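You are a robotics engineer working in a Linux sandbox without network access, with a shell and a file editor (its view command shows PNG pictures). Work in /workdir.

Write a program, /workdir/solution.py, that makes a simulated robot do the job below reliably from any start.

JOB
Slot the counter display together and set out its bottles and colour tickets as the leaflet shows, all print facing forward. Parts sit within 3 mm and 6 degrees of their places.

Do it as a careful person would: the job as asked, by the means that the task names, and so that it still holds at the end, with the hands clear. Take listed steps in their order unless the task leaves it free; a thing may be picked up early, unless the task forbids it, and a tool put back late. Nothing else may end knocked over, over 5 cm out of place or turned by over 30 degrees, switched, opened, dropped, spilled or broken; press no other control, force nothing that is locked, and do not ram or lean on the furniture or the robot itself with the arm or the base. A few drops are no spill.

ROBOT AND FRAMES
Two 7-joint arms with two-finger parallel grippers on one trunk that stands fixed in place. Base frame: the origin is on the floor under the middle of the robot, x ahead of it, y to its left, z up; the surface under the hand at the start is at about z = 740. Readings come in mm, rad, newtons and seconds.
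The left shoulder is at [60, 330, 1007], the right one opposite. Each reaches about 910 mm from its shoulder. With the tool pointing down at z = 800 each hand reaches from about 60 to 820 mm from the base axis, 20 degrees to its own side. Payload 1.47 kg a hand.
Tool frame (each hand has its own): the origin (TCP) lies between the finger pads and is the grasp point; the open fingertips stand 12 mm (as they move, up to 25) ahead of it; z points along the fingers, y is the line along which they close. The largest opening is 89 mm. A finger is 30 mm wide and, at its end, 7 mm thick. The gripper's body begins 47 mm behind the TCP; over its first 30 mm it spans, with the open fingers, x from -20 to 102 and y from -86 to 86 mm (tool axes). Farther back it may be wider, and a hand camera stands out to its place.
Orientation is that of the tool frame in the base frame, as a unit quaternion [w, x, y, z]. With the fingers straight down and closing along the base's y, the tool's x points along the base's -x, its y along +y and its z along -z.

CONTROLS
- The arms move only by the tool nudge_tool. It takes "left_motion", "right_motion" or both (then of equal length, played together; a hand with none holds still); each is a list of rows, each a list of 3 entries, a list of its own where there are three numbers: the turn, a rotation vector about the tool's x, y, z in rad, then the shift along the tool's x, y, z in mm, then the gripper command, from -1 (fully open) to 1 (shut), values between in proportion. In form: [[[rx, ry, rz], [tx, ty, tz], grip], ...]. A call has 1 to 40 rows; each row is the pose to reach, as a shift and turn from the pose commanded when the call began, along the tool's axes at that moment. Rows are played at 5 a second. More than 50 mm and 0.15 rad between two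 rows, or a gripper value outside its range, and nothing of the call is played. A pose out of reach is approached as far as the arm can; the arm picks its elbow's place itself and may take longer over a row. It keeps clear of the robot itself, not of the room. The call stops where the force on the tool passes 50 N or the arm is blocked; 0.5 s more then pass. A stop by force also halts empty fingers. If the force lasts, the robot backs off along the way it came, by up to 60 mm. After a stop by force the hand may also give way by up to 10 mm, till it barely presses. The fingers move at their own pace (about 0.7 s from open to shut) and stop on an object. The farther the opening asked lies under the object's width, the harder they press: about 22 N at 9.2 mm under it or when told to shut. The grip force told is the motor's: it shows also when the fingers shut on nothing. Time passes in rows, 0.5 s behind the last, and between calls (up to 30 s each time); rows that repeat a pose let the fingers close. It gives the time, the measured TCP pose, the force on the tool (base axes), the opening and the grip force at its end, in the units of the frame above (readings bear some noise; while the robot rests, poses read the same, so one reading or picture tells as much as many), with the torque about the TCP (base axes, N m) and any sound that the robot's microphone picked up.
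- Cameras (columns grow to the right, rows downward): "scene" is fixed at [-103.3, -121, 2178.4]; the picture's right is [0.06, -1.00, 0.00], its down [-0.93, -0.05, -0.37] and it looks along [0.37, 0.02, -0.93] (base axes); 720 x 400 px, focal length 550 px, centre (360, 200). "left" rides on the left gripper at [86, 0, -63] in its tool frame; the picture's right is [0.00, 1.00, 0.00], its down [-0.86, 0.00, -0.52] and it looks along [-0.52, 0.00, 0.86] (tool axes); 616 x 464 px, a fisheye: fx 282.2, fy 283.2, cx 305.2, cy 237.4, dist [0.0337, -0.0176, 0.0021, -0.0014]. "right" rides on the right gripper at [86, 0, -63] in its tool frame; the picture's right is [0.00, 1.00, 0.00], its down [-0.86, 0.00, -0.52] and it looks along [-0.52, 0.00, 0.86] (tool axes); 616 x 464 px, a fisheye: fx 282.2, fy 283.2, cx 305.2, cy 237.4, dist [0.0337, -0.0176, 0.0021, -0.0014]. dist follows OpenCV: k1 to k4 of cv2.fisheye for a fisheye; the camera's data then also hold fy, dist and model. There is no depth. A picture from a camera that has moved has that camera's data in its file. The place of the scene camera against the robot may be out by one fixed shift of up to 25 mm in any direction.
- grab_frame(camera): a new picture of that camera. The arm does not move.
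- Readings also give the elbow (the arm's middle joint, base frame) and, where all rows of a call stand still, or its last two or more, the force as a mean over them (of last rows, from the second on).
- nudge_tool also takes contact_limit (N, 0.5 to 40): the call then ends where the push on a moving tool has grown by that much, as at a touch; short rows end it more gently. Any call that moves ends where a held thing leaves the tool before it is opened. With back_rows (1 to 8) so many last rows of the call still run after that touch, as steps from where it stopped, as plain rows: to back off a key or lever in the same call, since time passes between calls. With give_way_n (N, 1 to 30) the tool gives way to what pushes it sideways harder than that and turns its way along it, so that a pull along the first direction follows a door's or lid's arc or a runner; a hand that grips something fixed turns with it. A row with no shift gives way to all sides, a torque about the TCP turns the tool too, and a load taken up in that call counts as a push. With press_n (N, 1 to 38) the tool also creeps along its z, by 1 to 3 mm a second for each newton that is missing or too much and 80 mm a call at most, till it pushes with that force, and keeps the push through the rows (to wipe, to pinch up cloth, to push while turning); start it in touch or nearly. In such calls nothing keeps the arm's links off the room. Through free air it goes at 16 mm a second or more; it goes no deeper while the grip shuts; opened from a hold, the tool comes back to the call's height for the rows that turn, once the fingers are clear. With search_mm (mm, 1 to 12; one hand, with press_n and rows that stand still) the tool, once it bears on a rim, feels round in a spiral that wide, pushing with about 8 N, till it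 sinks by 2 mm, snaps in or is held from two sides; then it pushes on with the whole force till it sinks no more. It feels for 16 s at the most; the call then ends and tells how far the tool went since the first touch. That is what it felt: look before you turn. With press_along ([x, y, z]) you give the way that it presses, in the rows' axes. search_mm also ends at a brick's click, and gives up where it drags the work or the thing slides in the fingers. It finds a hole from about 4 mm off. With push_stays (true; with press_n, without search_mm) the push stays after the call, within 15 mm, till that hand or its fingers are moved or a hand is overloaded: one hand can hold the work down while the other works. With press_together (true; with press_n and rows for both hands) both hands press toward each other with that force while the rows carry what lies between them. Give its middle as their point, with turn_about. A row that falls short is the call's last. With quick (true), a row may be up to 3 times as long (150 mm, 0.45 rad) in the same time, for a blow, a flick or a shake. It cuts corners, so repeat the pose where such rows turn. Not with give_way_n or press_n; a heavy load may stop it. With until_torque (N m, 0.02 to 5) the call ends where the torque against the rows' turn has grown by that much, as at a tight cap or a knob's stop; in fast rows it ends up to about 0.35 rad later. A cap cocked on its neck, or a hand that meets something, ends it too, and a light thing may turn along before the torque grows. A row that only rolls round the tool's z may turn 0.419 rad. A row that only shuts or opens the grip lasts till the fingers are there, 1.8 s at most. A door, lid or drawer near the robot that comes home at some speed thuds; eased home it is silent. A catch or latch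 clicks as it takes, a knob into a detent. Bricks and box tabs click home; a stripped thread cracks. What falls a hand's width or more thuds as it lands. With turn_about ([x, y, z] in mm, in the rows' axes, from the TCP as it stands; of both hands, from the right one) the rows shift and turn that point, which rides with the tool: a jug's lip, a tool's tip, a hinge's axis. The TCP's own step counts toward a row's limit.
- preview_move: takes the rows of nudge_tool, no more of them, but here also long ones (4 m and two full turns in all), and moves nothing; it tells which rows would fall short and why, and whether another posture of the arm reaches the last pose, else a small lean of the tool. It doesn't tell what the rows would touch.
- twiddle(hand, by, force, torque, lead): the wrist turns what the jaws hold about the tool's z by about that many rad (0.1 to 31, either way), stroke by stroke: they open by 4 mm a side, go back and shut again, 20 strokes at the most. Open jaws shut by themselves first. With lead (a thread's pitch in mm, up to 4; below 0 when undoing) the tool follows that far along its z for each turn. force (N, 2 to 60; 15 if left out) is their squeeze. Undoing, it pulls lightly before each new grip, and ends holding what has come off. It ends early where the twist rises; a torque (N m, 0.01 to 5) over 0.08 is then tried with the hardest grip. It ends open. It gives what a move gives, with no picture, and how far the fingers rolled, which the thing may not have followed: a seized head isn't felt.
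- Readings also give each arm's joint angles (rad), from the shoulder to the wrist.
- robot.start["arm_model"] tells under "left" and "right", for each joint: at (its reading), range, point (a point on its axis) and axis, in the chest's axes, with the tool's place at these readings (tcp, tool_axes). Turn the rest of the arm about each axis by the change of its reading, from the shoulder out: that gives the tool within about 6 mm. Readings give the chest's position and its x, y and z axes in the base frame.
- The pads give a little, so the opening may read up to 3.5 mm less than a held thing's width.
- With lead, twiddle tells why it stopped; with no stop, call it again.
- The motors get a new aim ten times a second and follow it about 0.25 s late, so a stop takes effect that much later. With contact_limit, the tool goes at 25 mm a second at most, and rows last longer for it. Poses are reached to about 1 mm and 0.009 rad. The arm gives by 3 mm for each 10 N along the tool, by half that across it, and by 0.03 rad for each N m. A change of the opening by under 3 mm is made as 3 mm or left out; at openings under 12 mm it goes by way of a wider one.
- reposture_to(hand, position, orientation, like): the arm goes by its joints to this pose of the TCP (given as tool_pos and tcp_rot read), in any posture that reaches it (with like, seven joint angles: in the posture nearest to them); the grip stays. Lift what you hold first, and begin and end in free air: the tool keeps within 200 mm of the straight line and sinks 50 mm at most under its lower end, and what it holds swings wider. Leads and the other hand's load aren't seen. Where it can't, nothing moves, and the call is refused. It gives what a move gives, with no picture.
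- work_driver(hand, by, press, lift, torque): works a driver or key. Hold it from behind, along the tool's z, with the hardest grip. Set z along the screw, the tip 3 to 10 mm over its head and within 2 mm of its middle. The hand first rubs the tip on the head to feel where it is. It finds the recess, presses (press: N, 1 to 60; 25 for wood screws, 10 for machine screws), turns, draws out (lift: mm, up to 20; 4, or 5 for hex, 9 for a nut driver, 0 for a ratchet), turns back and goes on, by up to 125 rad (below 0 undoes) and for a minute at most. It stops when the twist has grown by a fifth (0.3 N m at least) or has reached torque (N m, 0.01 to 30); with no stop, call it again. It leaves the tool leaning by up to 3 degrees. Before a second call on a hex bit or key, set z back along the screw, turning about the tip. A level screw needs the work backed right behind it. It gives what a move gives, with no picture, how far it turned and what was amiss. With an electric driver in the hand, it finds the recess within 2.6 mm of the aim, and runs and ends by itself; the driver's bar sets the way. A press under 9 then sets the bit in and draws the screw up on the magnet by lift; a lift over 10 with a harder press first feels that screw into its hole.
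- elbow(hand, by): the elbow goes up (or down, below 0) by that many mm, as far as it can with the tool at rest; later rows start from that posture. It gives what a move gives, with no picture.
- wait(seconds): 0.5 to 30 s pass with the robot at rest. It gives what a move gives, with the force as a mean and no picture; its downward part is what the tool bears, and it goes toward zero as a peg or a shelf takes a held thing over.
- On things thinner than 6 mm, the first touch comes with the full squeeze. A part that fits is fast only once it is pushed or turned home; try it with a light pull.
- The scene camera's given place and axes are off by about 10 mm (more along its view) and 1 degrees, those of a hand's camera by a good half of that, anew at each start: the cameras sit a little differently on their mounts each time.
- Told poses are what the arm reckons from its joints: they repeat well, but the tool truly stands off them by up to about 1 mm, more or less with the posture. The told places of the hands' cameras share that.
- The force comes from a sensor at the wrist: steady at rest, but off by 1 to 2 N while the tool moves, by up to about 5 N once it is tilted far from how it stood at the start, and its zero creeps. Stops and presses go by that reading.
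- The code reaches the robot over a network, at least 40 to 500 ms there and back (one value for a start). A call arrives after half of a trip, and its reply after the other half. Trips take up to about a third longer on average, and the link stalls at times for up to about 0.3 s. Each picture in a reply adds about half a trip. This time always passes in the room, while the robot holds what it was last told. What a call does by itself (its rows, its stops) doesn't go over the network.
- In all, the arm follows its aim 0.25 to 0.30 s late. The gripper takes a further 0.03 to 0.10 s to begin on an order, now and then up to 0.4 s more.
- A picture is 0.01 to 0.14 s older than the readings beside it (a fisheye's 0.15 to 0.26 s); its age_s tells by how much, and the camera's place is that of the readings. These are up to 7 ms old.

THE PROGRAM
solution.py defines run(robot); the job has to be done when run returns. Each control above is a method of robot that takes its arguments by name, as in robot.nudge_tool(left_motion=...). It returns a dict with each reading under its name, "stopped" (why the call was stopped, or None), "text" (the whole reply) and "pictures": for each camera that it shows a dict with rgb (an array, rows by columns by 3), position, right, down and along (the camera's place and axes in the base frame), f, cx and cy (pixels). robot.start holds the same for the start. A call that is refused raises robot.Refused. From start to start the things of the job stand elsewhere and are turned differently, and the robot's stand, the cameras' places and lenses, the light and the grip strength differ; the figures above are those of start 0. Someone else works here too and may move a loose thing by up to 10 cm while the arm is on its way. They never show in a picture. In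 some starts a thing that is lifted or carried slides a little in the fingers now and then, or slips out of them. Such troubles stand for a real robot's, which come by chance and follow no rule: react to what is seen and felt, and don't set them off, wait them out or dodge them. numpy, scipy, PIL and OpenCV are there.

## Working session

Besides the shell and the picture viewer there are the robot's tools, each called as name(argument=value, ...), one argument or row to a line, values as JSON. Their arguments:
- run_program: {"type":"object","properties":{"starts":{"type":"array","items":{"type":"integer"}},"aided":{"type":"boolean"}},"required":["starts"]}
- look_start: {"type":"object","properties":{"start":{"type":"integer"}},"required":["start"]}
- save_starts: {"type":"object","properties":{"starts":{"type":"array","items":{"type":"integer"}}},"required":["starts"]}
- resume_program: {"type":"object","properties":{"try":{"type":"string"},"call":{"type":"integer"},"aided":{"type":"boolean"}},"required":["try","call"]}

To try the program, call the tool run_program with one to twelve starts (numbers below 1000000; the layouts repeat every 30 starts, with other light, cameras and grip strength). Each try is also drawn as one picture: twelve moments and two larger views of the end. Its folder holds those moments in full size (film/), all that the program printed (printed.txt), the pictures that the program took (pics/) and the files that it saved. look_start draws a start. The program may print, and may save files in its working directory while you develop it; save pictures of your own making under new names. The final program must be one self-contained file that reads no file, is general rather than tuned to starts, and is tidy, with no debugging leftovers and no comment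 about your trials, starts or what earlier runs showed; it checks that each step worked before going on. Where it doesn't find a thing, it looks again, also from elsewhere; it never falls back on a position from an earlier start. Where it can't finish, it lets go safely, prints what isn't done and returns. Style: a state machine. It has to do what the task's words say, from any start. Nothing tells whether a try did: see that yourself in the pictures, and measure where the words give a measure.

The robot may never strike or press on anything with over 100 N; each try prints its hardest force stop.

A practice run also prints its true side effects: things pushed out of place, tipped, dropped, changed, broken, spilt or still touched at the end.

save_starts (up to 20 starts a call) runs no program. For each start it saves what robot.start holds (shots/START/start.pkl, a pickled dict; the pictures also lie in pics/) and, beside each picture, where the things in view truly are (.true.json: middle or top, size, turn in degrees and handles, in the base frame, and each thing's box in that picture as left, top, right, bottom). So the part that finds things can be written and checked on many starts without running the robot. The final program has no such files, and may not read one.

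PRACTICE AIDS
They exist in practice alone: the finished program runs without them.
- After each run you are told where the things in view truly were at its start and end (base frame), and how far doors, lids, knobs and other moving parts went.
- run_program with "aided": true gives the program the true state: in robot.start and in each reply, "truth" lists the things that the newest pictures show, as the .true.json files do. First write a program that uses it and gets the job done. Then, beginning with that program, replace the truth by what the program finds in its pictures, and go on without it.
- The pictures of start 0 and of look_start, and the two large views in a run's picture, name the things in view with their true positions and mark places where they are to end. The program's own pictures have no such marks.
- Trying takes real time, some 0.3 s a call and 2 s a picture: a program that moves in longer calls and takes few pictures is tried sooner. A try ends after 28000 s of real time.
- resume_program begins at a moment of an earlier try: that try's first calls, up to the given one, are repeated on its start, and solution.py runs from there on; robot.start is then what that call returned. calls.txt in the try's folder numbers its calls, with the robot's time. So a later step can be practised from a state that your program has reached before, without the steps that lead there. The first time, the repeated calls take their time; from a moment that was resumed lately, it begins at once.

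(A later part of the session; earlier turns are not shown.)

```bash
cd /workdir; sed -n 400,880p src/e_job.py
```

```text
                seed = self.spot_base(view, seed, 24, 4)
            if seed is not None:
                self.base.pose, doubts = seed, {self.base: np.array([15, 15, 6, .004, .004, .08])}
                found.append((share_of(*fit([view], doubts, lambda thing: joined(), (8, 5, 3, 2))[self.base]), self.base.pose))
        DEV.note('base', step, [round(r[0], 2) for r in found[1:]]) if step > 5 else 0  #DEV
        return max(found, key=lambda result: result[0])[1]

    def find_base(self):
        self.room = None
        for arm in self.arms:
            arm.camera.mount = np.eye(4)
        sights = [(self.left, 580, 50), (self.right, 580, 50), (self.left, 480, 150), (self.right, 680, -100)]
        for arm, x, y in np.roll(sights, -self.troubles, 0):
            focus = np.array([x, y, 766.])
            for view in self.look(arm, focus, arm.bearing(focus), 62, 420):
                self.room = self.base.pose = self.spot_base(view, frame(focus), 250, 10)
            if self.room is not None:
                return self.survey
            self.go_home(arm)
        print('the base was not found')
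        return self.stop

    def survey(self):
        """Calibrates both cameras on the base, at first without the ticket slots, which are much like the marks by them.

        Then it finds every part.
        """
        close, wide = [], []
        for arm, sights in ((self.left, [((-160, 0, 0), -20, 52, 260), ((-60, 290, 0), 0, 52, 320), ((0, 290, 0), -30, 78, 340)]),
                            (self.right, [((-140, -60, 0), 30, 55, 280), ((20, -200, 50), 50, 45, 300),
                                          ((-90, -280, 20), 10, 80, 340), ((-40, -460, 0), -10, 68, 340)])):
            bearing = arm.bearing(self.room[:3, 3])
            close += self.tour(arm, [((0, 0, 0), bearing, slope, distance, 180 - arm.side * roll) for slope, distance, roll in
                                     ((72, 270, -90), (55, 260, -10), (80, 300, 70), (55, 250, 130))])
            wide += self.tour(arm, sights)
        spotted = [self.spot_base(view, self.room, 32, 4) for view in close]
        self.base.pose = screw(np.median([unscrew(pose) for pose in spotted + [self.room] if pose is not None], axis=0))
        doubts = {self.base: np.array([8, 8, 5, .002, .002, .02])}
        for self.base.shape, reaches in ((base_shape(columns=()), (14, 9, 6, 4, 3, 2)), (base_shape(), (2, 2))):
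            share = share_of(*fit(close + wide, doubts, lambda thing: joined(), reaches, mounts=True)[self.base])
        if share < .75:
            raise Trouble('the cameras do not agree on the base')
        self.room = self.base.pose
        self.locate_missing(wide, .55)
        fit(close + wide, doubts, self.solids, (2, 2), mounts=True)
        self.room = self.base.pose
        DEV.calibrated(self, share, close, wide)  #DEV
        self.read_marks(close)
        return self.choose

    def search(self):
        """Looks for what is missing: where it was last, and then from further places each time."""
        right = [((-90, -280, 20), 10, 78, 340), ((-60, -520, 0), -20, 75, 300), ((-40, -480, 0), -30, 50, 300)]
        left = [((-90, 280, 0), 0, 75, 340), ((40, 300, 0), -10, 58, 320), ((50, 290, 0), 180, 78, 300), ((-120, 40, 0), -30, 62, 300)]
        far = [((200, 250, 0), -10, 60, 300), ((180, 0, 0), -30, 62, 320), ((60, 480, 0), 20, 65, 320)]
        middle = [((-120, -60, 0), 30, 62, 300), ((150, -150, 0), 20, 65, 320), ((0, 0, 0), 40, 70, 320)]
        rounds, first, views = [(self.right, right), (self.right, middle), (self.left, left), (self.left, far)], self.missing()[0], []
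        if first.kind in ('strip', 'tier'):
            rounds = rounds[2:] + rounds[1::-1]
        for thing in self.missing():
            if thing.pose is None and thing.last_pose is not None:
                self.take_stock(self.look_round(self.below(thing.last_place()), 300), .55, 130)
        for (arm, sights), enough in zip(rounds * 2, (.55, .5, .5, .5, .45, .42, .42)):
            if self.missing():
                views = views[-3:] * (enough < .5) + self.tour(arm, sights)
                self.take_stock(views, enough, 260)
        for thing in self.missing():
            print(f'the {thing.name} was not found')
            thing.given_up = True
        return self.choose

    # ---- states: one thing

    def choose(self):
        """Takes up the next step of the leaflet, or what has to come before it; what was given up is tried again a step later."""
        if self.missing():
            return self.search
        for place in self.places:
            if place.thing.pose is not None and place.tries and not place.thing.done:
                place.thing.done = place.is_filled(self.base)
        todo = [place for place in self.places if not place.thing.done and not place.thing.given_up
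                and all(taker.done for taker in place.takers)]
        if not todo:
            return self.review
        for place in self.places:
            if place.thing.given_up and not place.revived and place.step < todo[0].step - 1:
                place.revive()
                return self.choose
        self.wanted = place = min((place for place in todo if place.step == todo[0].step),
                                  key=lambda place: (place.tries // 3 + place.put_off, place.thing.astray or place.thing.lies()))
        thing, place.tries = place.thing, place.tries + 1
        if place.tries > MOST_TRIES or place.put_off > 3:
            thing.given_up = True
            return self.choose
        in_the_way = [other for other in self.loose() if clearance(other.boxes(), placed(self.base.pose, DISPLAY)) < 0
                      or (thing, other) == (self.sign, self.header) and not thing.astray and self.room_between(other) < 45]
        if thing.kind == 'bottle' and thing.lies() or thing.kind == 'ticket' and thing.astray:
            in_the_way.append(thing)
        self.place = next(filter(None, map(self.spare_place, in_the_way)), place)
        return self.approach

    def room_between(self, other, pose=None):
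        """The gap between the wanted thing and another, where that is or at a pose."""
        return clearance(placed(other.pose if pose is None else pose, other.shape.boxes), self.wanted.thing.boxes(), 85)

    def loose(self):
        """The other things that are still to be placed, those nearest to the wanted one first."""
        return sorted((place.thing for place in self.places if place is not self.wanted and place.thing.pose is not None
                       and not place.thing.given_up and place.misfit(self.base)[0] > 20), key=self.room_between)

    def spare_place(self, thing):
        """The free holder or spot of the mat where a thing is easiest to set down for the time being, or None."""
        def is_free(spot):
            boxes = placed(spot, thing.shape.boxes)
            others = joined(*[other.boxes() for other in self.things if other.pose is not None and other is not thing])
            farther = thing is self.wanted.thing or self.room_between(thing, spot) >= min(85, max(45, self.room_between(thing) + 15))
            return farther and (clearance(boxes, others) >= 3 if holders else clearance(boxes, self.solids(thing), 45) >= 45)

        holders = {'panel': PANEL_HOLDERS, 'strip': STRIP_HOLDERS, 'ticket': TICKET_HOLDERS}.get(thing.kind)
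        spots = holders or [shift(*point) for point in self.ground(np.arange(-190, 150, 45), np.arange(-400, 401, 45)) if point[2] == MAT_Z]
        spots = sorted(filter(is_free, (self.room @ spot for spot in spots)), key=lambda spot: np.linalg.norm(spot[:3, 3] - thing.middle()))
        places = [Place(thing, inverse(self.base.pose) @ spot, HOLDER_STAGES.get(thing.kind, [])) for spot in spots[:25]]
        costs = [min([grasp.cost for grasp in self.planner(place).direct(1)], default=np.inf) for place in places]
        return places[np.argmin(costs)] if places and (min(costs) < np.inf or thing.astray or thing.lies()) else None

    def approach(self):
        """Brings a hand to the thing, and makes sure that it and its neighbours are still there."""
        thing, goal, planner = self.place.thing, self.place.goal(self.base), self.planner(self.place)
        skipped = 3 * ((self.wanted.tries - self.wanted.put_off - 1) // 2)
        grasps = planner.direct(6 + skipped)
        if thing.astray or thing.lies():
            grasps = [grasp for grasp in grasps if grasp.cost < 18 or not thing.astray]
            grasps += [chain[0] for chain in planner.relays(6 + skipped)] if len(grasps) < 6 + skipped else []
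        for grasp in grasps[skipped:] + grasps[:skipped]:
            arm, poses = grasp.arm, [grasp.taking(thing)] + ([] if grasp.spin is None else [grasp.giving(goal)])
            hover = perch(arm, poses[0], 50, self.obstacles(), grasp.opening, 10, grasp.way(thing))
            if hover is not None and self.make_room(arm, poses):
                DEV.plan(self, grasp, goal, grasps)  #DEV
                if self.travel(arm, hover, grasp.opening):
                    break
        else:
            return self.make_way
        self.grasp, views, before = grasp, self.snap(arm), thing.pose
        share = self.confirm(thing, views)
        DEV.fitted(self, 'hover', views, [thing], share, before)  #DEV
        if share < .35:
            thing.pose = before
            if not thing.vouched:
                thing.lose()
        self.recheck([other for other in self.things if other is not thing and not other.done and other.pose is not None
                      and np.linalg.norm(other.middle() - hover[:3, 3]) < 260], views)
        if self.missing() or apart(thing.pose, before)[0] > 8 or self.place.final and self.place.is_filled(self.base):
            return self.choose
        return self.take

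    def make_way(self):
        """Deals with a thing that cannot be grasped.

        The others of its step go first. Then a neighbour is set aside, then any grip will do, and then it is looked at afresh.
        """
        thing = self.place.thing
        DEV.note('NOTE no grasp', thing.name)  #DEV
        if self.wanted.put_off:
            near = [other for other in self.loose() if self.room_between(other) < 70 and thing is self.wanted.thing]
            spare = next(filter(None, map(self.spare_place, near)), None)
            if spare:
                self.place = spare
                return self.approach
            if not thing.astray:
                thing.astray = True
                return self.approach
            thing.lose()
        self.wanted.put_off += 1
        return self.choose

    def take(self):
        """Shuts the fingers on the thing and lifts it; at a fallen one they first feel for what it lies on."""
        thing, grasp, arm = self.place.thing, self.grasp, self.grasp.arm
        pose, way, thing.vouched = grasp.taking(thing), grasp.way(thing), False
        if arm.feel(arm.eased(raised(pose, 32, way)), 4, 5) or arm.feel(raised(pose, 12, way), 3, 4):
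            return self.back_off
        if arm.feel(*((raised(pose, -2.5, way), 3, 1.5) if thing.astray else (pose, 3, 3))):
            DEV.note('floor', (arm.pose - pose)[:3, 3] @ way)  #DEV
            if not thing.astray or (arm.pose - pose)[:3, 3] @ way > 5:
                return self.back_off
            pose = raised(arm.aim, max(0, tip_length(grasp.width) - tip_length(grasp.opening) - .4), way)
        arm.set_fingers(0, pose)
        DEV.note('closed', arm.read('opening'), grasp.width, arm.read('wrist_force'))  #DEV
        if abs(arm.read('opening') - grasp.width + 1) > 3.5:
            return self.back_off
        self.origin, others = thing.pose, self.solids(thing)
        lift = next((height for height in range(14, 70, 6) if clearance(placed(raised(thing.pose, height), thing.shape.boxes), others) > 3), 14)
        arm.load, arm.grip, arm.width = thing, grasp.grip, arm.read('opening')
        if arm.feel(raised(pose, lift), 10, 4) and arm.feel(raised(pose, lift), 18, 2):
            arm.feel(pose, 3, 2)
            arm.load = None
            return self.back_off
        return self.carry

    def back_off(self):
        """Leaves a thing that could not be taken, to look at it afresh."""
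        DEV.note('NOTE back off', self.place.thing.name)  #DEV
        arm = self.grasp.arm
        arm.set_fingers(self.grasp.opening)
        if self.place.thing.astray:
            arm.feel(arm.eased(backed(arm.aim, 40)), 10, 4)
        self.rise(arm)
        self.place.thing.lose()
        return self.choose

    def rise(self, arm):
        """Feels a hand's way up into free air."""
        arm.sag = 0
        for _ in range(6):
            if arm.gap(arm.pose, self.obstacles()) > 8 or arm.feel(arm.eased(raised(arm.aim, 18)), 10, 4):
                break

    def hold_out(self):
        """Brings the held thing to where the other hand can take it. Returns the grasp for that hand."""
        giver, planner = self.grasp.arm, self.planner(self.place)
        self.grasp.grip, self.grasp.cost = giver.grip, 0
        chains = planner.relays(4 + self.place.tries, self.grasp)
        for chain in chains[self.place.tries // 2:] + chains[:self.place.tries // 2]:
            pose = planner.meeting(*chain[:2])[1] @ giver.grip
            if max(apart(pose, giver.pose)) < .5 or self.travel(giver, pose):
                return chain[1]
        raise Trouble(f'there is no way to hand the {self.place.thing.name} over')

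    def present(self):
        """Shows the thing to the other hand, which is to take it by a better grip."""
        giver, thing = self.grasp.arm, self.place.thing
        taker, thing.astray, giver.sag = self.other(giver), True, SAG / 2
        self.go_home(taker)
        self.hold_out()
        focus, distance = thing.middle(), 150 + thing.shape.half.max()
        views = self.snap(giver) + [view for aside, slope in ((-35, 55), (35, 35)) for view in self.look(
            taker, focus, taker.bearing(focus) + aside, slope, distance, screens=joined(self.solids(thing)))]
        if self.measure_held(views) > .35:
            self.orient(thing, views)
            giver.grip = inverse(thing.pose) @ giver.pose
        thing.pose, giver.sag = giver.pose @ inverse(giver.grip), 0
        return self.receive

    def receive(self):
        """The free hand takes hold; the other one lets go only when it has."""
        giver, thing = self.grasp.arm, self.place.thing
        taker, grasp = self.other(giver), self.hold_out()
        hover, retreat = backed(thing.pose @ grasp.grip, grasp.stand_off(thing, self.grasp)), self.grasp.stand_off(thing, grasp)
        if not taker.go(hover, self.surroundings(taker, 8), grasp.opening):
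            raise Trouble(f'the {taker.name} hand does not get to the {thing.name}')
        taker.settle(hover)
        if self.best_fit(thing, self.snap(*self.arms), [(thing.pose, 1.5 * FIRM, giver.pose)]) > .35:
            giver.grip = inverse(thing.pose) @ giver.pose
        pose = giver.pose @ inverse(giver.grip) @ grasp.grip
        met = taker.feel(backed(pose, 30), 3, 5) or taker.feel(pose, 3, 3)
        if not met or apart(taker.pose, pose)[0] < 3:
            taker.set_fingers(0)
        DEV.note('received', met, apart(taker.pose, pose), taker.read('opening'), grasp.width, taker.read('wrist_force'))  #DEV
        if abs(taker.read('opening') - grasp.width + 1) > 3.5:
            taker.set_fingers(grasp.opening)
            taker.feel(hover, 8, 4)
            raise Trouble(f'the {taker.name} hand did not get hold of the {thing.name}')
        giver.load, taker.load, taker.grip, taker.width, self.grasp = None, thing, grasp.grip, taker.read('opening'), grasp
        giver.set_fingers(giver.width + 10)
        giver.feel(backed(giver.aim, retreat), 5, 5)
        self.go_home(giver)
        return self.carry

    def carry(self):
        """Brings the thing over its place, if possible so high that it may slide in the fingers on the way."""
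        arm, place = self.grasp.arm, self.place
        if self.grasp.spin is None:
            return self.present
        self.target = place.goal(self.base) @ turn('z', self.grasp.spin)
        for arm.sag in (SAG, SAG / 2, 0):
            hover = perch(arm, self.target @ arm.grip, place.depth + 18 + arm.sag, self.obstacles(), None, 9)
            if hover is not None and self.travel(arm, hover):
                return self.align
        raise Trouble(f'there is no way to the place of the {place.thing.name}')

    def measure_held(self, views):
        """Fits the thing in the fingers, where it may have slid, together with its takers."""
        arm, thing = self.grasp.arm, self.place.thing
        pads, wide = arm.pose @ shift(0, 0, tip_length(arm.width) - 10), min(self.place.tries, 2)
        up, doubt = square_to(pads[:3, 1], UP), SLIDING + self.grasp.odd * np.eye(6)[3] * .04
        slides = [raised(pads, -drop, up) @ shift(x, 0, 0) @ turn('y', angle) @ turn('x', roll) @ inverse(pads) @ thing.pose
                  for x in around(4 * wide, 4) for drop in range(-4 * wide, 37, 4) for angle in around(9 * wide, 3)
                  for roll in around(5 * self.grasp.odd, 5)]
        seeds = likeliest(views, thing, np.array(slides), 3, self.solids(thing), 2)
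        before = thing.pose  #DEV
        share = self.best_fit(thing, views, [(thing.pose, FIRM, thing.pose)] + [(seed, doubt, pads) for seed in seeds], self.anchors())
        DEV.fitted(self, 'held', views, [thing, self.base, *self.place.takers], share, before)  #DEV
        return share

    def align(self):
        """The free hand looks at the thing and its place, from other sides at each try."""
        arm, place, thing, watcher = self.grasp.arm, self.place, self.place.thing, self.other(self.grasp.arm)
        focus, small = carried(self.target, (0, 0, place.depth + 22)), thing.kind in ('bottle', 'ticket')
        azimuths = [(-40,) if small else (-72, -20), (-60, -5), (-85, -35)][(place.tries - 1) % 3]
        distance = {'panel': 240, 'bottle': 240, 'ticket': 180}.get(thing.kind, 280)
        views = [view for azimuth in azimuths for view in self.look(watcher, focus, azimuth * watcher.side, 36, distance, screens=self.solids(thing))]
        views += self.snap(arm) if thing.kind not in ('panel', 'strip') or len(views) < 2 else []
        if self.measure_held(views) < .35:
            thing.pose = arm.pose @ inverse(arm.grip)
            if place.tries % 3 == 1:
                raise Trouble(f'the {thing.name} is not seen in the fingers')
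        before = thing.pose
        if thing.astray:
            self.orient(thing, views)
        arm.grip, arm.sag = inverse(thing.pose) @ arm.pose, 0
        self.target = place.goal(self.base) @ turn('z', self.grasp.spin)
        seated = self.target @ arm.grip
        if apart(before, thing.pose)[1] > 45 or place.final and (arm.strain(seated) == np.inf or clearance(arm.boxes(seated), self.obstacles()) < -4):
            return self.put_back
        return self.insert

    def stand(self):
        """Where the held thing's foot is from its seat."""
        return self.place.thing.pose[:3, 3] - self.target[:3, 3]

    def aside(self):
        """The held thing's offset from its seat: a shift in x and y, and a turn in degrees."""
        return np.array([*self.stand()[:2], wrapped(heading(self.place.thing.pose) - heading(self.target))])

    def lower(self, offset, height, force, step):
        """Steers the held thing's foot to an offset and a height over its seat. Returns whether it met something."""
        arm = self.grasp.arm
        axes = (turn('z', offset[2]) @ self.target @ arm.grip)[:3, :3]
        lever = axes @ arm.asked_axes.T @ (arm.pose - self.place.thing.pose)[:3, 3]
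        met = arm.feel(frame(self.target[:3, 3] + [*offset[:2], height] + lever, axes), force, step)
        DEV.lowered(self, height, offset, met)  #DEV
        return met

    def wriggle(self, offset):
        """Finds the way on for a thing that has caught on an edge. Returns the offset that lets it pass.

        Across a narrow gap it is rubbed to and fro; where the torque tells that one end has caught, it swings about the other.
        """
        caught = self.stand()[2]
        ways = min(self.place.stages, key=lambda stage: abs(stage[0] - caught))[1]
        for probe in probes(ways):
            there = offset + (*probe, 0)
            if probe.any() and ways == 'x':
                self.lower(self.aside(), caught - .7, 6, 1)
                end = np.clip((self.grasp.arm.read('ft_torque')[0] - self.idle_torque) / .15, -1, 1)
                DEV.note('  low end', round(end, 1))  #DEV
                self.lower(there - (0, 0, np.degrees(end * probe[0] / SIDE)), caught - .7, 4, .4)
                there = np.where((True, False, True), self.aside(), offset)
            elif probe.any():
                self.lower((*self.stand()[:2], offset[2]), caught + 1.8, 5, 2)
                self.lower(there, caught + 1.2, 5, 2)
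            if not self.lower(there, caught - 3.5, 2.5 if probe.any() else 4, .9) or self.stand()[2] < max(SEAT_PLAY, caught - 2):
                return there
        raise Trouble(f'the {self.place.thing.name} does not go in')

    def insert(self):
        """Feels the thing down into its seat."""
        arm, place, offset = self.grasp.arm, self.place, np.zeros(3)
        if arm.feel(arm.eased(raised(self.target @ arm.grip, place.depth + 14)), 3, 4):
            raise Trouble(f'the {place.thing.name} met something over its place')
        arm.settle(raised(self.target @ arm.grip, place.depth + 9))
        marks, self.idle_torque = [(place.depth + 5, 2)], arm.read('ft_torque')[0]
        for height, _ in [*place.stages, (0, '')]:
            marks += [(height + 2, 2.5), (height - 2.5, .9)]
        for height, step in marks:
            while height < self.stand()[2] - .5 and self.lower(offset, height, 2.5, step):
                if self.stand()[2] < SEAT_PLAY or not place.stages:
                    return self.release
                offset = self.wriggle(offset)
        if not self.lower(offset, -9, 2.5, .9):
            raise Trouble(f'nothing bears the {place.thing.name}')
        return self.release

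    def release(self):
        """Lets go; a long thing could have turned in the fingers, so a picture has to show both its ends down."""
        arm, place, thing = self.grasp.arm, self.place, self.place.thing
        if place.entry:
            aside = carried(inverse(self.base.pose @ place.seat), thing.pose[:3, 3])[1]
            if abs(aside) > 1:
                arm.feel(shift(*self.base.pose[:3, 1] * -aside) @ arm.aim, 3, 1)
        if thing.kind in ('panel', 'strip', 'tier') and self.measure_held(self.snap(self.other(arm))) > .45:
            ends = thing.shape.points[thing.shape.points[:, 2] < 13]
            if (carried(inverse(self.target) @ thing.pose, ends) - ends)[:, 2].max() > 5:
                arm.grip = inverse(thing.pose) @ arm.pose
                raise Trouble(f'the {thing.name} is not down in its seat')
        thing.pose, others, here = self.target, self.obstacles(), arm.aim
        room = [(min(1.5, clearance(arm.boxes(shift(-back, 0, 0) @ here, arm.width + more), others)) - back / 9, more, back)
                for more in (5.5, 8) + (11,) * (thing.kind != 'tier') for back in (0, 1.5)]
        _, more, back = max(room)
        arm.load, thing.astray, here = None, False, shift(-back, 0, 0) @ here
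        arm.set_fingers(arm.width + more, here)
        return self.withdraw

    def withdraw(self):
        arm = self.grasp.arm
        here = arm.aim
        arm.feel(raised(here, 16), 6, 4)
        hover = perch(arm, here, 45, self.obstacles(), None, 10)
        if hover is None or arm.feel(arm.eased(raised(here, 34)), 6, 5) or arm.feel(hover, 6, 5):
            self.rise(arm)
        return self.inspect

    def inspect(self):
        """Checks that the thing stays where it belongs."""
        place, thing, views = self.place, self.place.thing, self.snap(*self.arms)
        heights = np.array([raised(self.target, height) for height in np.arange(0, place.depth + 4, 3)])
        seeds = likeliest(views, thing, heights, 2.5, self.solids(thing), 1)
        options = [(self.target, SEATED.get(thing.kind, FIRM), self.target)] + [(seed, LOOSE, seed) for seed in seeds]
        share = self.best_fit(thing, views, options, self.anchors()) if place.final else self.confirm(thing, views)
        DEV.fitted(self, 'inspect', views, [thing, self.base, *place.takers], share, self.target)  #DEV
        DEV.note('misfit', *np.round(place.misfit(self.base), 2))  #DEV
        if share < .35:
            thing.lose()
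        for arm in self.arms:
            arm.snags = []
        return self.choose

    # ---- states: trouble and the end

    def recover(self):
        """Gets the hands into free air, and goes on from what is then in them."""
        if self.room is None or self.place is None:
            return self.raise_arms
        for arm in self.arms:
            if arm.load and not arm.holds():
                arm.load.lose()
                arm.load = None
                arm.set_fingers(arm.width + 8)
            self.rise(arm)
        if self.grasp and self.grasp.arm.load:
            if self.place.tries % 3 == 0 and self.place.final:
                return self.put_back
            self.place.tries += 1
            return self.carry if self.place.tries <= MOST_TRIES else self.stop
        for arm in self.arms:
            self.go_home(arm)
        return self.choose

    def put_back(self):
        """Gets a new grip on a thing that will not go in: where it came from or, if it had fallen, with the other hand."""
        thing = self.place.thing
        self.grasp.spin = None if thing.astray else 0
        if not thing.astray:
            self.place = Place(thing, inverse(self.base.pose) @ self.origin, HOLDER_STAGES.get(thing.kind, []))
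        return self.carry

    def review(self):
        """Looks the whole display over, and once more takes up what is not as it should be."""
        self.reviews += 1
        views = self.tour(self.left, [((-20, 20, 60), -25, 40, 300)]) + self.tour(self.right, [((-20, -20, 60), 25, 40, 300)])
        DEV.review(self, views)  #DEV
        self.recheck(self.things, views)
        if self.reviews > 1 or all(thing.done for thing in self.things):
            return self.stop
        for place in self.places:
            place.revive()
        return self.choose

    def stop(self):
        """Sets down what is still held, takes the hands away and tells how the job stands."""
        for arm in self.arms:
            try:
                if arm.load:
                    arm.feel(raised(arm.pose, -150), 3, 4)
                    arm.load = None
                    arm.set_fingers(arm.width + 10)
                    self.rise(arm)
                self.go_home(arm)
            except Trouble as trouble:
                print(f'trouble: {trouble}')
        undone = [thing.name for thing in self.things if not thing.done]
        print('not done: ' + ', '.join(undone) if undone else 'the display is complete')
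        DEV.finish(self)  #DEV
        return None


def run(robot):
    job = Job(robot)
    job.run(job.raise_arms)
```

```bash
cd /workdir; cat src/b_vision.py
```

```text
# ---------------------------------------------------------------- pictures

# Hue, its spread (degrees), and the least saturation of each colour.
HUES = {'teal': (177, 22, .25), 'green': (135, 30, .13), 'pink': (350, 20, .14), 'gold': (40, 13, .4),
        'cream': (45, 20, .1), 'amber': (15, 14, .4), 'blue': (230, 16, .38)}
VIEW_DOUBT = np.array([.45, .45, .45, .0013, .0013, .0013])
MOUNT_DOUBT = np.array([6, 6, 6, .012, .012, .012])


class Camera:
    """What is learnt about a hand camera: how it sits on its mount, and its colour cast."""

    def __init__(self, picture):
        self.mount = np.eye(4)
        self.balance_on(picture)

    def balance_on(self, picture):
        pixels = picture['rgb'].reshape(-1, 3)[::7].astype(float)
        pixels = pixels[(pixels.max(1) < 250) & (pixels.min(1) > .6 * pixels.max(1))]
        light = pixels[pixels.sum(1) > np.percentile(pixels.sum(1), 80)]
        cast = np.median(light / light.mean(1, keepdims=True), axis=0)
        self.balance = (np.array([1.02, 1.005, .975]) / cast).astype(np.float32)


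class View:
    """A fisheye picture, with the robot's parts that stood in the way when it was taken."""

    def __init__(self, picture, camera, robot_boxes):
        u, _, v = np.linalg.svd(np.array([picture['right'], picture['down'], picture['along']], float).T)
        self.told, self.camera = frame(picture['position'], u @ v), camera
        self.robot_boxes = np.array([box for box in robot_boxes if not inside(self.told[None, :3, 3], grown(box[None], 10))[0]])
        self.focal, self.centre = np.array([picture['f'], picture['fy']]), np.array([picture['cx'], picture['cy']])
        self.lens, self.error = picture['dist'], np.eye(4)
        rgb = cv2.GaussianBlur(picture['rgb'].astype(np.float32), (0, 0), .7)
        clipped = ramp(rgb, 232, 250)
        rgb *= camera.balance
        rgb += (rgb.max(2, keepdims=True) - rgb) * clipped
        self.rgb, self.matches = rgb / np.float32(np.percentile(rgb[::4, ::4].mean(2), 92)), {}
        self.glare = clipped.max(2)

    @property
    def pose(self):
        return self.told @ self.camera.mount @ self.error

    def project(self, points):
        local = carried(inverse(self.pose), points)
        radius = np.hypot(local[..., 0], local[..., 1]) + 1e-9
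        angle = np.arctan2(radius, local[..., 2])
        square, k = np.minimum(angle, 1.4) ** 2, self.lens
        bent = angle * (1 + square * (k[0] + square * (k[1] + square * (k[2] + square * k[3]))))
        return local[..., :2] * (bent / radius)[..., None] * self.focal + self.centre

    def shows(self, pixels):
        size = np.array(self.rgb.shape[1::-1])
        return ((pixels > 5) & (pixels < size - 6)).all(-1) & (np.linalg.norm(pixels - self.centre, axis=-1) < 300)

    def match(self, colour):
        """How well each pixel agrees with a colour, from 0 to 1."""
        if colour not in self.matches:
            hue, saturation, value = cv2.split(cv2.cvtColor(self.rgb, cv2.COLOR_RGB2HSV))
            if colour == 'white':
                match = ramp(saturation, .32, .2) * ramp(value, .15, .3)
                match *= ramp((self.rgb[..., 2] - self.rgb[..., 0]) / (value + .01), .13, .06)
            elif colour == 'black':
                match = ramp(value, .42, .22) * ramp(saturation * value, .09, .05)
            else:
                middle, width, least = HUES[colour]
                match = ramp(abs(wrapped(hue - middle)), 1.4 * width, .8 * width) * ramp(saturation, .7 * least, 1.2 * least)
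                match *= ramp(saturation * value, .015, .035)
                if colour == 'cream':
                    match = np.maximum(match * ramp(value, .25, .4), .7 * self.glare) * ramp(saturation, .55, .42)
            self.matches[colour] = match.astype(np.float32)
        return self.matches[colour]

    def edges(self):
        return cv2.morphologyEx(self.rgb.mean(2), cv2.MORPH_GRADIENT, np.ones((3, 3))) > .06

    def matching(self, colours, pixels):
        """Agreement at pixels whose first index runs along colours."""
        result = np.zeros(pixels.shape[:-1], np.float32)
        for colour in set(colours):
            result[colours == colour] = sample(self.match(colour), pixels[colours == colour])
        return result


def sample(image, pixels):
    flat = pixels.reshape(-1, 2).astype(np.float32)
    padded = np.zeros((len(flat) // 1024 + 1, 1024, 2), np.float32)
    padded.reshape(-1, 2)[:len(flat)] = flat
    values = cv2.remap(image, padded, None, cv2.INTER_LINEAR)
    return values.reshape(-1, *image.shape[2:])[:len(flat)].reshape(pixels.shape[:-1] + image.shape[2:])


def contrast(one, other):
    return np.linalg.norm(one - other, axis=-1) / (.35 + (one + other).mean(-1) / 2)


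def visible(view, thing, others):
    """The outline of a thing as far as a view can show it: wires, points, normals."""
    eye = view.pose[:3, 3]
    points, normals, counts = thing.shape.outline(carried(inverse(thing.pose), eye))
    points, normals = carried(thing.pose, points), normals @ thing.pose[:3, :3].T
    wires = np.nonzero(counts & view.shows(view.project(points)))[0]
    points, normals = points[wires], normals[wires]
    free = ~hidden(eye, points, joined(placed(thing.pose, thing.shape.core), grown(view.robot_boxes, 1.5)))
    forward = points + 2 * unit(eye - points)
    free &= ~hidden(eye, forward, others) & ~hidden(eye, forward - 1.5 * normals, others)
    return wires[free], points[free], normals[free]


def trace(view, thing, others, reach):
    """Looks for the thing's edge across its expected outline, up to reach steps either way.

    A step is a pixel, or more where the thing is near or round. Edges that have the thing's colour
    inside are preferred, but others count too, since glossy faces mirror what is near them.
    """
    wires, points, normals = visible(view, thing, others)
    pixels, colours, radius = view.project(points), thing.shape.colours[wires], thing.shape.radius[wires, None]
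    per_mm = (view.project(points + .1 * normals) - pixels) / .1
    size = np.clip(np.linalg.norm(per_mm, axis=1, keepdims=True) * np.where(radius > 3, .9, .45), 1, 2.2)
    across, steps = unit(per_mm), np.arange(-reach - 3, reach + 3.1, .5)
    line = pixels[:, None] + steps[:, None] * (across * size)[:, None]
    rgb, match = sample(view.rgb, line), view.matching(colours, line)
    deep = view.matching(colours, view.project(points - np.minimum(radius, 8) * normals))[:, None] * (radius > 3)

    def part(values, offset):
        return values[:, 6 + offset:len(steps) - 6 + offset]

    below, here, above = (np.linalg.norm(part(rgb, k + 1) - part(rgb, k - 1), axis=-1) for k in (-1, 0, 1))
    within, without = np.maximum(part(match, -3) + part(match, -5), 1.2 * deep) / 2, (part(match, 3) + part(match, 5)) / 2
    strength = contrast(part(rgb, -3), part(rgb, 3))
    worth = (here >= below) & (here > above) & (strength > np.where(within > .35, .06, .1))
    merit = worth * np.maximum(within * (1 - .75 * without), .15) * strength / (strength + .25) * np.exp(-.5 * (steps[6:-6] / reach) ** 2)
    rows, best = np.arange(len(wires)), merit.argmax(1)
    a, b, c = below[rows, best], here[rows, best], above[rows, best]
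    offset = steps[6 + best] + .25 * np.clip((c - a) / (2 * b - a - c + 1e-9), -1, 1)
    found, trust = merit[rows, best] > 0, np.where(within[rows, best] > .35, 1, .5)
    edges = carried(inverse(thing.pose), points), normals, pixels + offset[:, None] * across * size, across / size, trust
    return len(wires), *(values[found] for values in edges)


def fit(views, doubts, surroundings, reaches=(6, 4, 2.5, 2), pivots=None, mounts=False):
    """Moves things so that their outlines agree with the views.

    doubts gives for each thing how far it may be off (three shifts, three turns) about its pivot,
    which is its own pose unless pivots names another. surroundings(thing) gives what may hide it.
    With mounts the cameras' seats are fitted too. Returns, for each thing, how many points of its
    outline were found, and how many should be visible.
    """
    things, cameras = list(doubts), list(dict.fromkeys(view.camera for view in views)) if mounts else []
    slot = {item: slice(6 * k, 6 * k + 6) for k, item in enumerate([*things, *views, *cameras])}
    doubt = np.concatenate([*[doubts[thing] for thing in things], *[VIEW_DOUBT] * len(views), *[MOUNT_DOUBT] * len(cameras)])
    pivot = {thing: screw(unscrew((pivots or {}).get(thing, thing.pose))) for thing in things}
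    rest = {thing: screw(unscrew(inverse(pivot[thing]) @ thing.pose)) for thing in things}
    seats, state = {camera: camera.mount for camera in cameras}, np.zeros(len(doubt))
    for view in views:
        view.error = np.eye(4)

    def leverage(pose, points, slopes):
        return np.hstack([slopes @ pose[:3, :3], np.cross(points - pose[:3, 3], slopes) @ pose[:3, :3]])

    for reach in reaches:
        traces = {}
        for thing in things:
            others = surroundings(thing)
            traces.update({(thing, view): trace(view, thing, others, reach) for view in views})
        for width in (.6 * reach, .35 * reach, .2 * reach, .2 * reach):
            matrix, pull, hits = np.diag(doubt ** -2.), -state / doubt ** 2, dict.fromkeys(things, 0)
            for (thing, view), (_, local, normals, seen, across, trust) in traces.items():
                points = carried(thing.pose, local)
                pixels = view.project(points)
                miss = ((seen - pixels) * across).sum(1)
                slopes = normals * ((view.project(points + .1 * normals) - pixels) * across).sum(1, keepdims=True) / .1
                rows = np.zeros((len(points), len(doubt)))
                rows[:, slot[thing]] = leverage(pivot[thing] @ screw(state[slot[thing]]), points, slopes)
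                rows[:, slot[view]] = -leverage(view.pose, points, slopes)
                if mounts:
                    rows[:, slot[view.camera]] = rows[:, slot[view]]
                weights = trust / (1 + (miss / width) ** 2) / max(1, reach / 2.5) ** 2
                matrix += rows.T @ (rows * weights[:, None])
                pull += rows.T @ (miss * weights)
                hits[thing] += trust[abs(miss) < 1.1].sum()
            state += np.linalg.solve(matrix, pull)
            for thing in things:
                thing.pose = pivot[thing] @ screw(state[slot[thing]]) @ rest[thing]
            for view in views:
                view.error = screw(state[slot[view]])
            for camera in cameras:
                camera.mount = seats[camera] @ screw(state[slot[camera]])
    return {thing: (hits[thing], sum(traces[thing, view][0] for view in views)) for thing in things}


def share_of(hits, count):
    """The share of an outline that was found, marked down where little of it shows."""
    return hits / (count + 8)


def sweep(views, thing, poses, depth, others, count=150):
    """Scores many poses of a thing: its colour depth mm inside the outline, and a change across it."""
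    shape, axes, places = thing.shape, poses[:, :3, :3], poses[:, None, :3, 3]
    some = np.random.default_rng(0).permutation(len(shape.points))[:count]
    gained, asked = np.zeros(len(poses)), np.zeros(len(poses))
    for view in views:
        eye = view.pose[:3, 3]
        points, normals, counts = shape.outline(((eye - places) @ axes)[:, 0], some)
        points, normals = points @ axes.transpose(0, 2, 1) + places, normals @ axes.transpose(0, 2, 1)
        which, wires = np.nonzero(counts)
        points, normals = points[which, wires], normals[which, wires]
        inner, outer = view.project(points - depth * normals), view.project(points + depth * normals)
        free = view.shows(inner) & view.shows(outer)
        cells, back = np.unique(np.round(points[free] / 8).astype(np.int64) @ [1, 1 << 12, 1 << 24], True, True)[1:]
        probes = points[free][cells]
        free[free] = ~hidden(eye, probes + 12 * unit(eye - probes), joined(others, view.robot_boxes))[back]
        which, colours, inner, outer = which[free], shape.colours[some][wires[free]], inner[free], outer[free]
        change = contrast(sample(view.rgb, inner), sample(view.rgb, outer))
        score = view.matching(colours, inner) * (1 - .3 * view.matching(colours, outer)) * change / (change + .1)
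        gained += np.bincount(which, score, len(poses))
        asked += np.bincount(which, minlength=len(poses))
    return gained / (asked + .15 * asked.max() + 1)


def tinted(views, colour, points):
    """Which points show the colour, with some edge near by, in most of the views that reach them."""
    agree, shown = np.zeros(len(points)), np.zeros(len(points))
    for view in views:
        pixels = view.project(points)
        free = view.shows(pixels) & ~hidden(view.pose[:3, 3], points, view.robot_boxes)
        likely = cv2.dilate(view.match(colour), np.ones((5, 5))) * cv2.dilate(view.edges().astype(np.uint8), np.ones((61, 61)))
        agree += free * sample(likely, pixels)
        shown += free
    return agree > .55 * np.maximum(shown, 1)


def likeliest(views, thing, poses, depth, others, count):
    """The best few of the poses, no two alike."""
    scores = np.concatenate([np.zeros(0)] + [sweep(views, thing, poses[k:k + 3000], depth, others)
                                             for k in range(0, len(poses), 3000)])
    middles, best = poses[:, :3, :3] @ thing.shape.middle + poses[:, :3, 3], []
    while len(best) < count and len(scores) and scores.max() > .12:
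        k = scores.argmax()
        best.append(poses[k])
        alike = (np.linalg.norm(middles - middles[k], axis=1) < 4 * depth) & ((poses * poses[k])[:, :3, :3].sum((1, 2)) > 2.5)
        scores[alike] = 0
    return best


def lattice(origin, xs, ys, attitudes=(np.eye(4),)):
    """Every attitude at every point of a grid in the x-y plane of origin."""
    poses = np.tile(np.array(attitudes)[:, None], (1, len(xs) * len(ys), 1, 1))
    poses[..., :2, 3] += np.array(np.meshgrid(xs, ys)).reshape(2, -1).T
    return origin @ poses.reshape(-1, 4, 4)


def around(half, step):
    return np.arange(-half, half + step / 2, step)


# ---------------------------------------------------------------- fallen parts

def hull(views, colour, points, screens, twins):
    """Which points show the colour, or glare next to it, in nearly all the views that see them; and how far from an edge.

    A view tells nothing about a point that it shows in front of one of the twins, which have that colour too.
    """
    shown, agrees = np.zeros((2, len(views), len(points)), bool)
    within = np.zeros(shown.shape, np.float32)
    for k, view in enumerate(views):
        pixels, match = view.project(points), view.match(colour)
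        match = np.maximum(match, view.glare * (cv2.dilate(match, np.ones((25, 25))) > .6))
        patch = cv2.erode(cv2.dilate(match, np.ones((7, 7))), np.ones((5, 5))) > .4
        scale = np.linalg.norm(points - view.pose[:3, 3], axis=1) / view.focal[0]
        shown[k], agrees[k] = view.shows(pixels), sample(patch.astype(np.float32), pixels) > .3
        within[k] = np.minimum(sample(distance_transform_edt(patch & ~view.edges()).astype(np.float32), pixels) * scale, 40)
    likely = np.nonzero((agrees & shown).sum(0) >= 2)[0]
    for some, (k, view) in itertools.product(np.array_split(likely, 1 + len(likely) // 8000), enumerate(views)):
        eye = view.pose[:3, 3]
        shown[k, some] &= ~hidden(eye, points[some], joined(screens, view.robot_boxes)) & ~hidden(eye, 3 * points[some] - 2 * eye, twins)
    agree = (agrees & shown).sum(0)
    return agree >= np.maximum(2, .7 * shown.sum(0)), (within * shown).sum(0) / np.maximum(agree, 1)


def bred(poses, scores, count, shape, size, chance):
    """The best few poses, no two alike, each with a dozen more that lie about size from it."""
    poses = poses[np.argsort(-scores)[:40 * count]]
    features = np.hstack([poses[:, :3, :3] @ shape.middle + poses[:, :3, 3], poses[:, :3, 1:3].reshape(-1, 6) * shape.half.max() / 1.5])
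    poses = poses[np.sort(np.unique(np.round(features / (3 * size)), axis=0, return_index=True)[1])[:count]]
    parents = np.repeat(poses, 12, 0)
    steps = chance.normal(0, size, (len(parents), 6)) * chance.choice((.3, 1, 1, 2.5), (len(parents), 1))
    levers = np.maximum(np.roll(shape.half, 1), np.roll(shape.half, 2))
    offspring = parents.copy()
    offspring[:, :3, :3] = parents[:, :3, :3] @ Rotation.from_rotvec(1.5 * steps[:, 3:] / levers).as_matrix()
    offspring[:, :3, 3] += (parents - offspring)[:, :3, :3] @ shape.middle + steps[:, :3]
    return np.concatenate([poses, offspring])


def homed(views, thing, poses, others, count):
    """The best few poses near the given ones, by a random search that narrows down."""
    chance = np.random.default_rng(0)
    for depth, kept in ((5, 300), (4, 200), (3, 120), (2.5, 80), (2, 60)):
        scores = np.concatenate([sweep(views, thing, poses[k:k + 3000], depth, others, 60) for k in range(0, len(poses), 3000)])
        poses = bred(poses, scores, min(kept, 20 + len(poses) // 20), thing.shape, depth / 2, chance)
    return likeliest(views, thing, poses, 2, others, count)


def tumbled(views, thing, floor, span, solids, twins, barred):
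    """Poses of any attitude, within span of a point of the floor, in which the thing would fill what shows its colour."""
    chance, shape, step, count = np.random.default_rng(0), thing.shape, 4., 200000
    size = np.array([2 * (span + shape.half.max()), 2 * (span + shape.half.max()), 260]) // step
    corner, cells = floor - size * step * (.5, .5, 0), np.indices(size.astype(int)).reshape(3, -1).T
    filled, within = hull(views, thing.colour, corner + step * cells, grown(solids, -.5), twins)
    filled[filled] = ~inside(corner + step * cells[filled], barred)
    middles = (corner + step * cells)[filled]
    middles = middles[np.linalg.norm((middles - floor)[:, :2], axis=1) < span]
    middles = middles[inside(middles, grown(solids, 1.3 * shape.half.max()))]
    if len(middles) < 10:
        return np.zeros((0, 4, 4))
    distances = np.minimum(step * distance_transform_edt(~filled.reshape(size.astype(int))), 25)
    distances += .5 * np.maximum(within * filled - 2 * shape.half.min() - 2, 0).reshape(distances.shape)
    body = chance.permutation(shape.points[shape.colours == thing.colour])[:40]

    def filling(poses):
        points = body @ poses[:, :3, :3].transpose(0, 2, 1) + poses[:, None, :3, 3] - corner
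        index = np.clip(np.round(points / step), 0, size - 1).astype(int)
        return np.minimum(points[..., 2].min(1), 0) - distances[index[..., 0], index[..., 1], index[..., 2]].mean(1)

    odds = (abs(SIDES[:, 2, :3]) @ shape.half) ** -.7
    odds[SIDES[:, 2, 2] > .5] = odds.max()
    tilts = Rotation.from_rotvec(chance.normal(0, 1, (count, 3)) * chance.choice((.01, .15, .5), (count, 1)))
    poses = SIDES[chance.choice(len(SIDES), count, p=odds / odds.sum())]
    poses[:, :3, :3] = (tilts * Rotation.from_rotvec(chance.uniform(0, 7, (count, 1)) * (0, 0, 1))).as_matrix() @ poses[:, :3, :3]
    poses[:, :3, 3] = chance.choice(middles, count)
    poses[:, :3, 3] += chance.uniform(-2, 2, (count, 3)) - poses[:, :3, :3] @ shape.middle
    for size_of_step, kept in ((6, 3000), (4, 3000), (3, 3000), (2, 3000), (1.5, 600)):
        scores = np.concatenate([filling(poses[k:k + 20000]) for k in range(0, len(poses), 20000)])
        poses = bred(poses, scores, kept, shape, size_of_step, chance)
    return poses


def lettering(views, thing, pose, others):
    """How plainly the views show print where the thing would have it at this pose; None if they do not see that face."""
    height, half, size = thing.lettering
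    across, heights = np.meshgrid(around(half, 1), height + size * np.array([-1.8, 1.8, -.5, 0, .5]))
    points, plain = carried(pose, np.stack([0 * across - thing.shape.half[0], across, heights], -1)), []
    for view in views:
        eye, pixels = view.pose[:3, 3], view.project(points)
        covered = hidden(eye, points.reshape(-1, 3), joined(others, grown(view.robot_boxes, 2))).reshape(5, -1)
        free = (view.shows(pixels) & ~covered).all(0)
        if unit(points.mean((0, 1)) - eye) @ pose[:3, 0] > .4 and free.mean() > .35:
            grey = sample(view.rgb.mean(2), pixels[:, free])
            marks = abs(grey[2:] - np.clip(grey[2:], grey[:2].min(0), grey[:2].max(0)))
            plain.append(marks.mean() / (.05 + grey.mean()))
    return np.mean(plain) if plain else None
```

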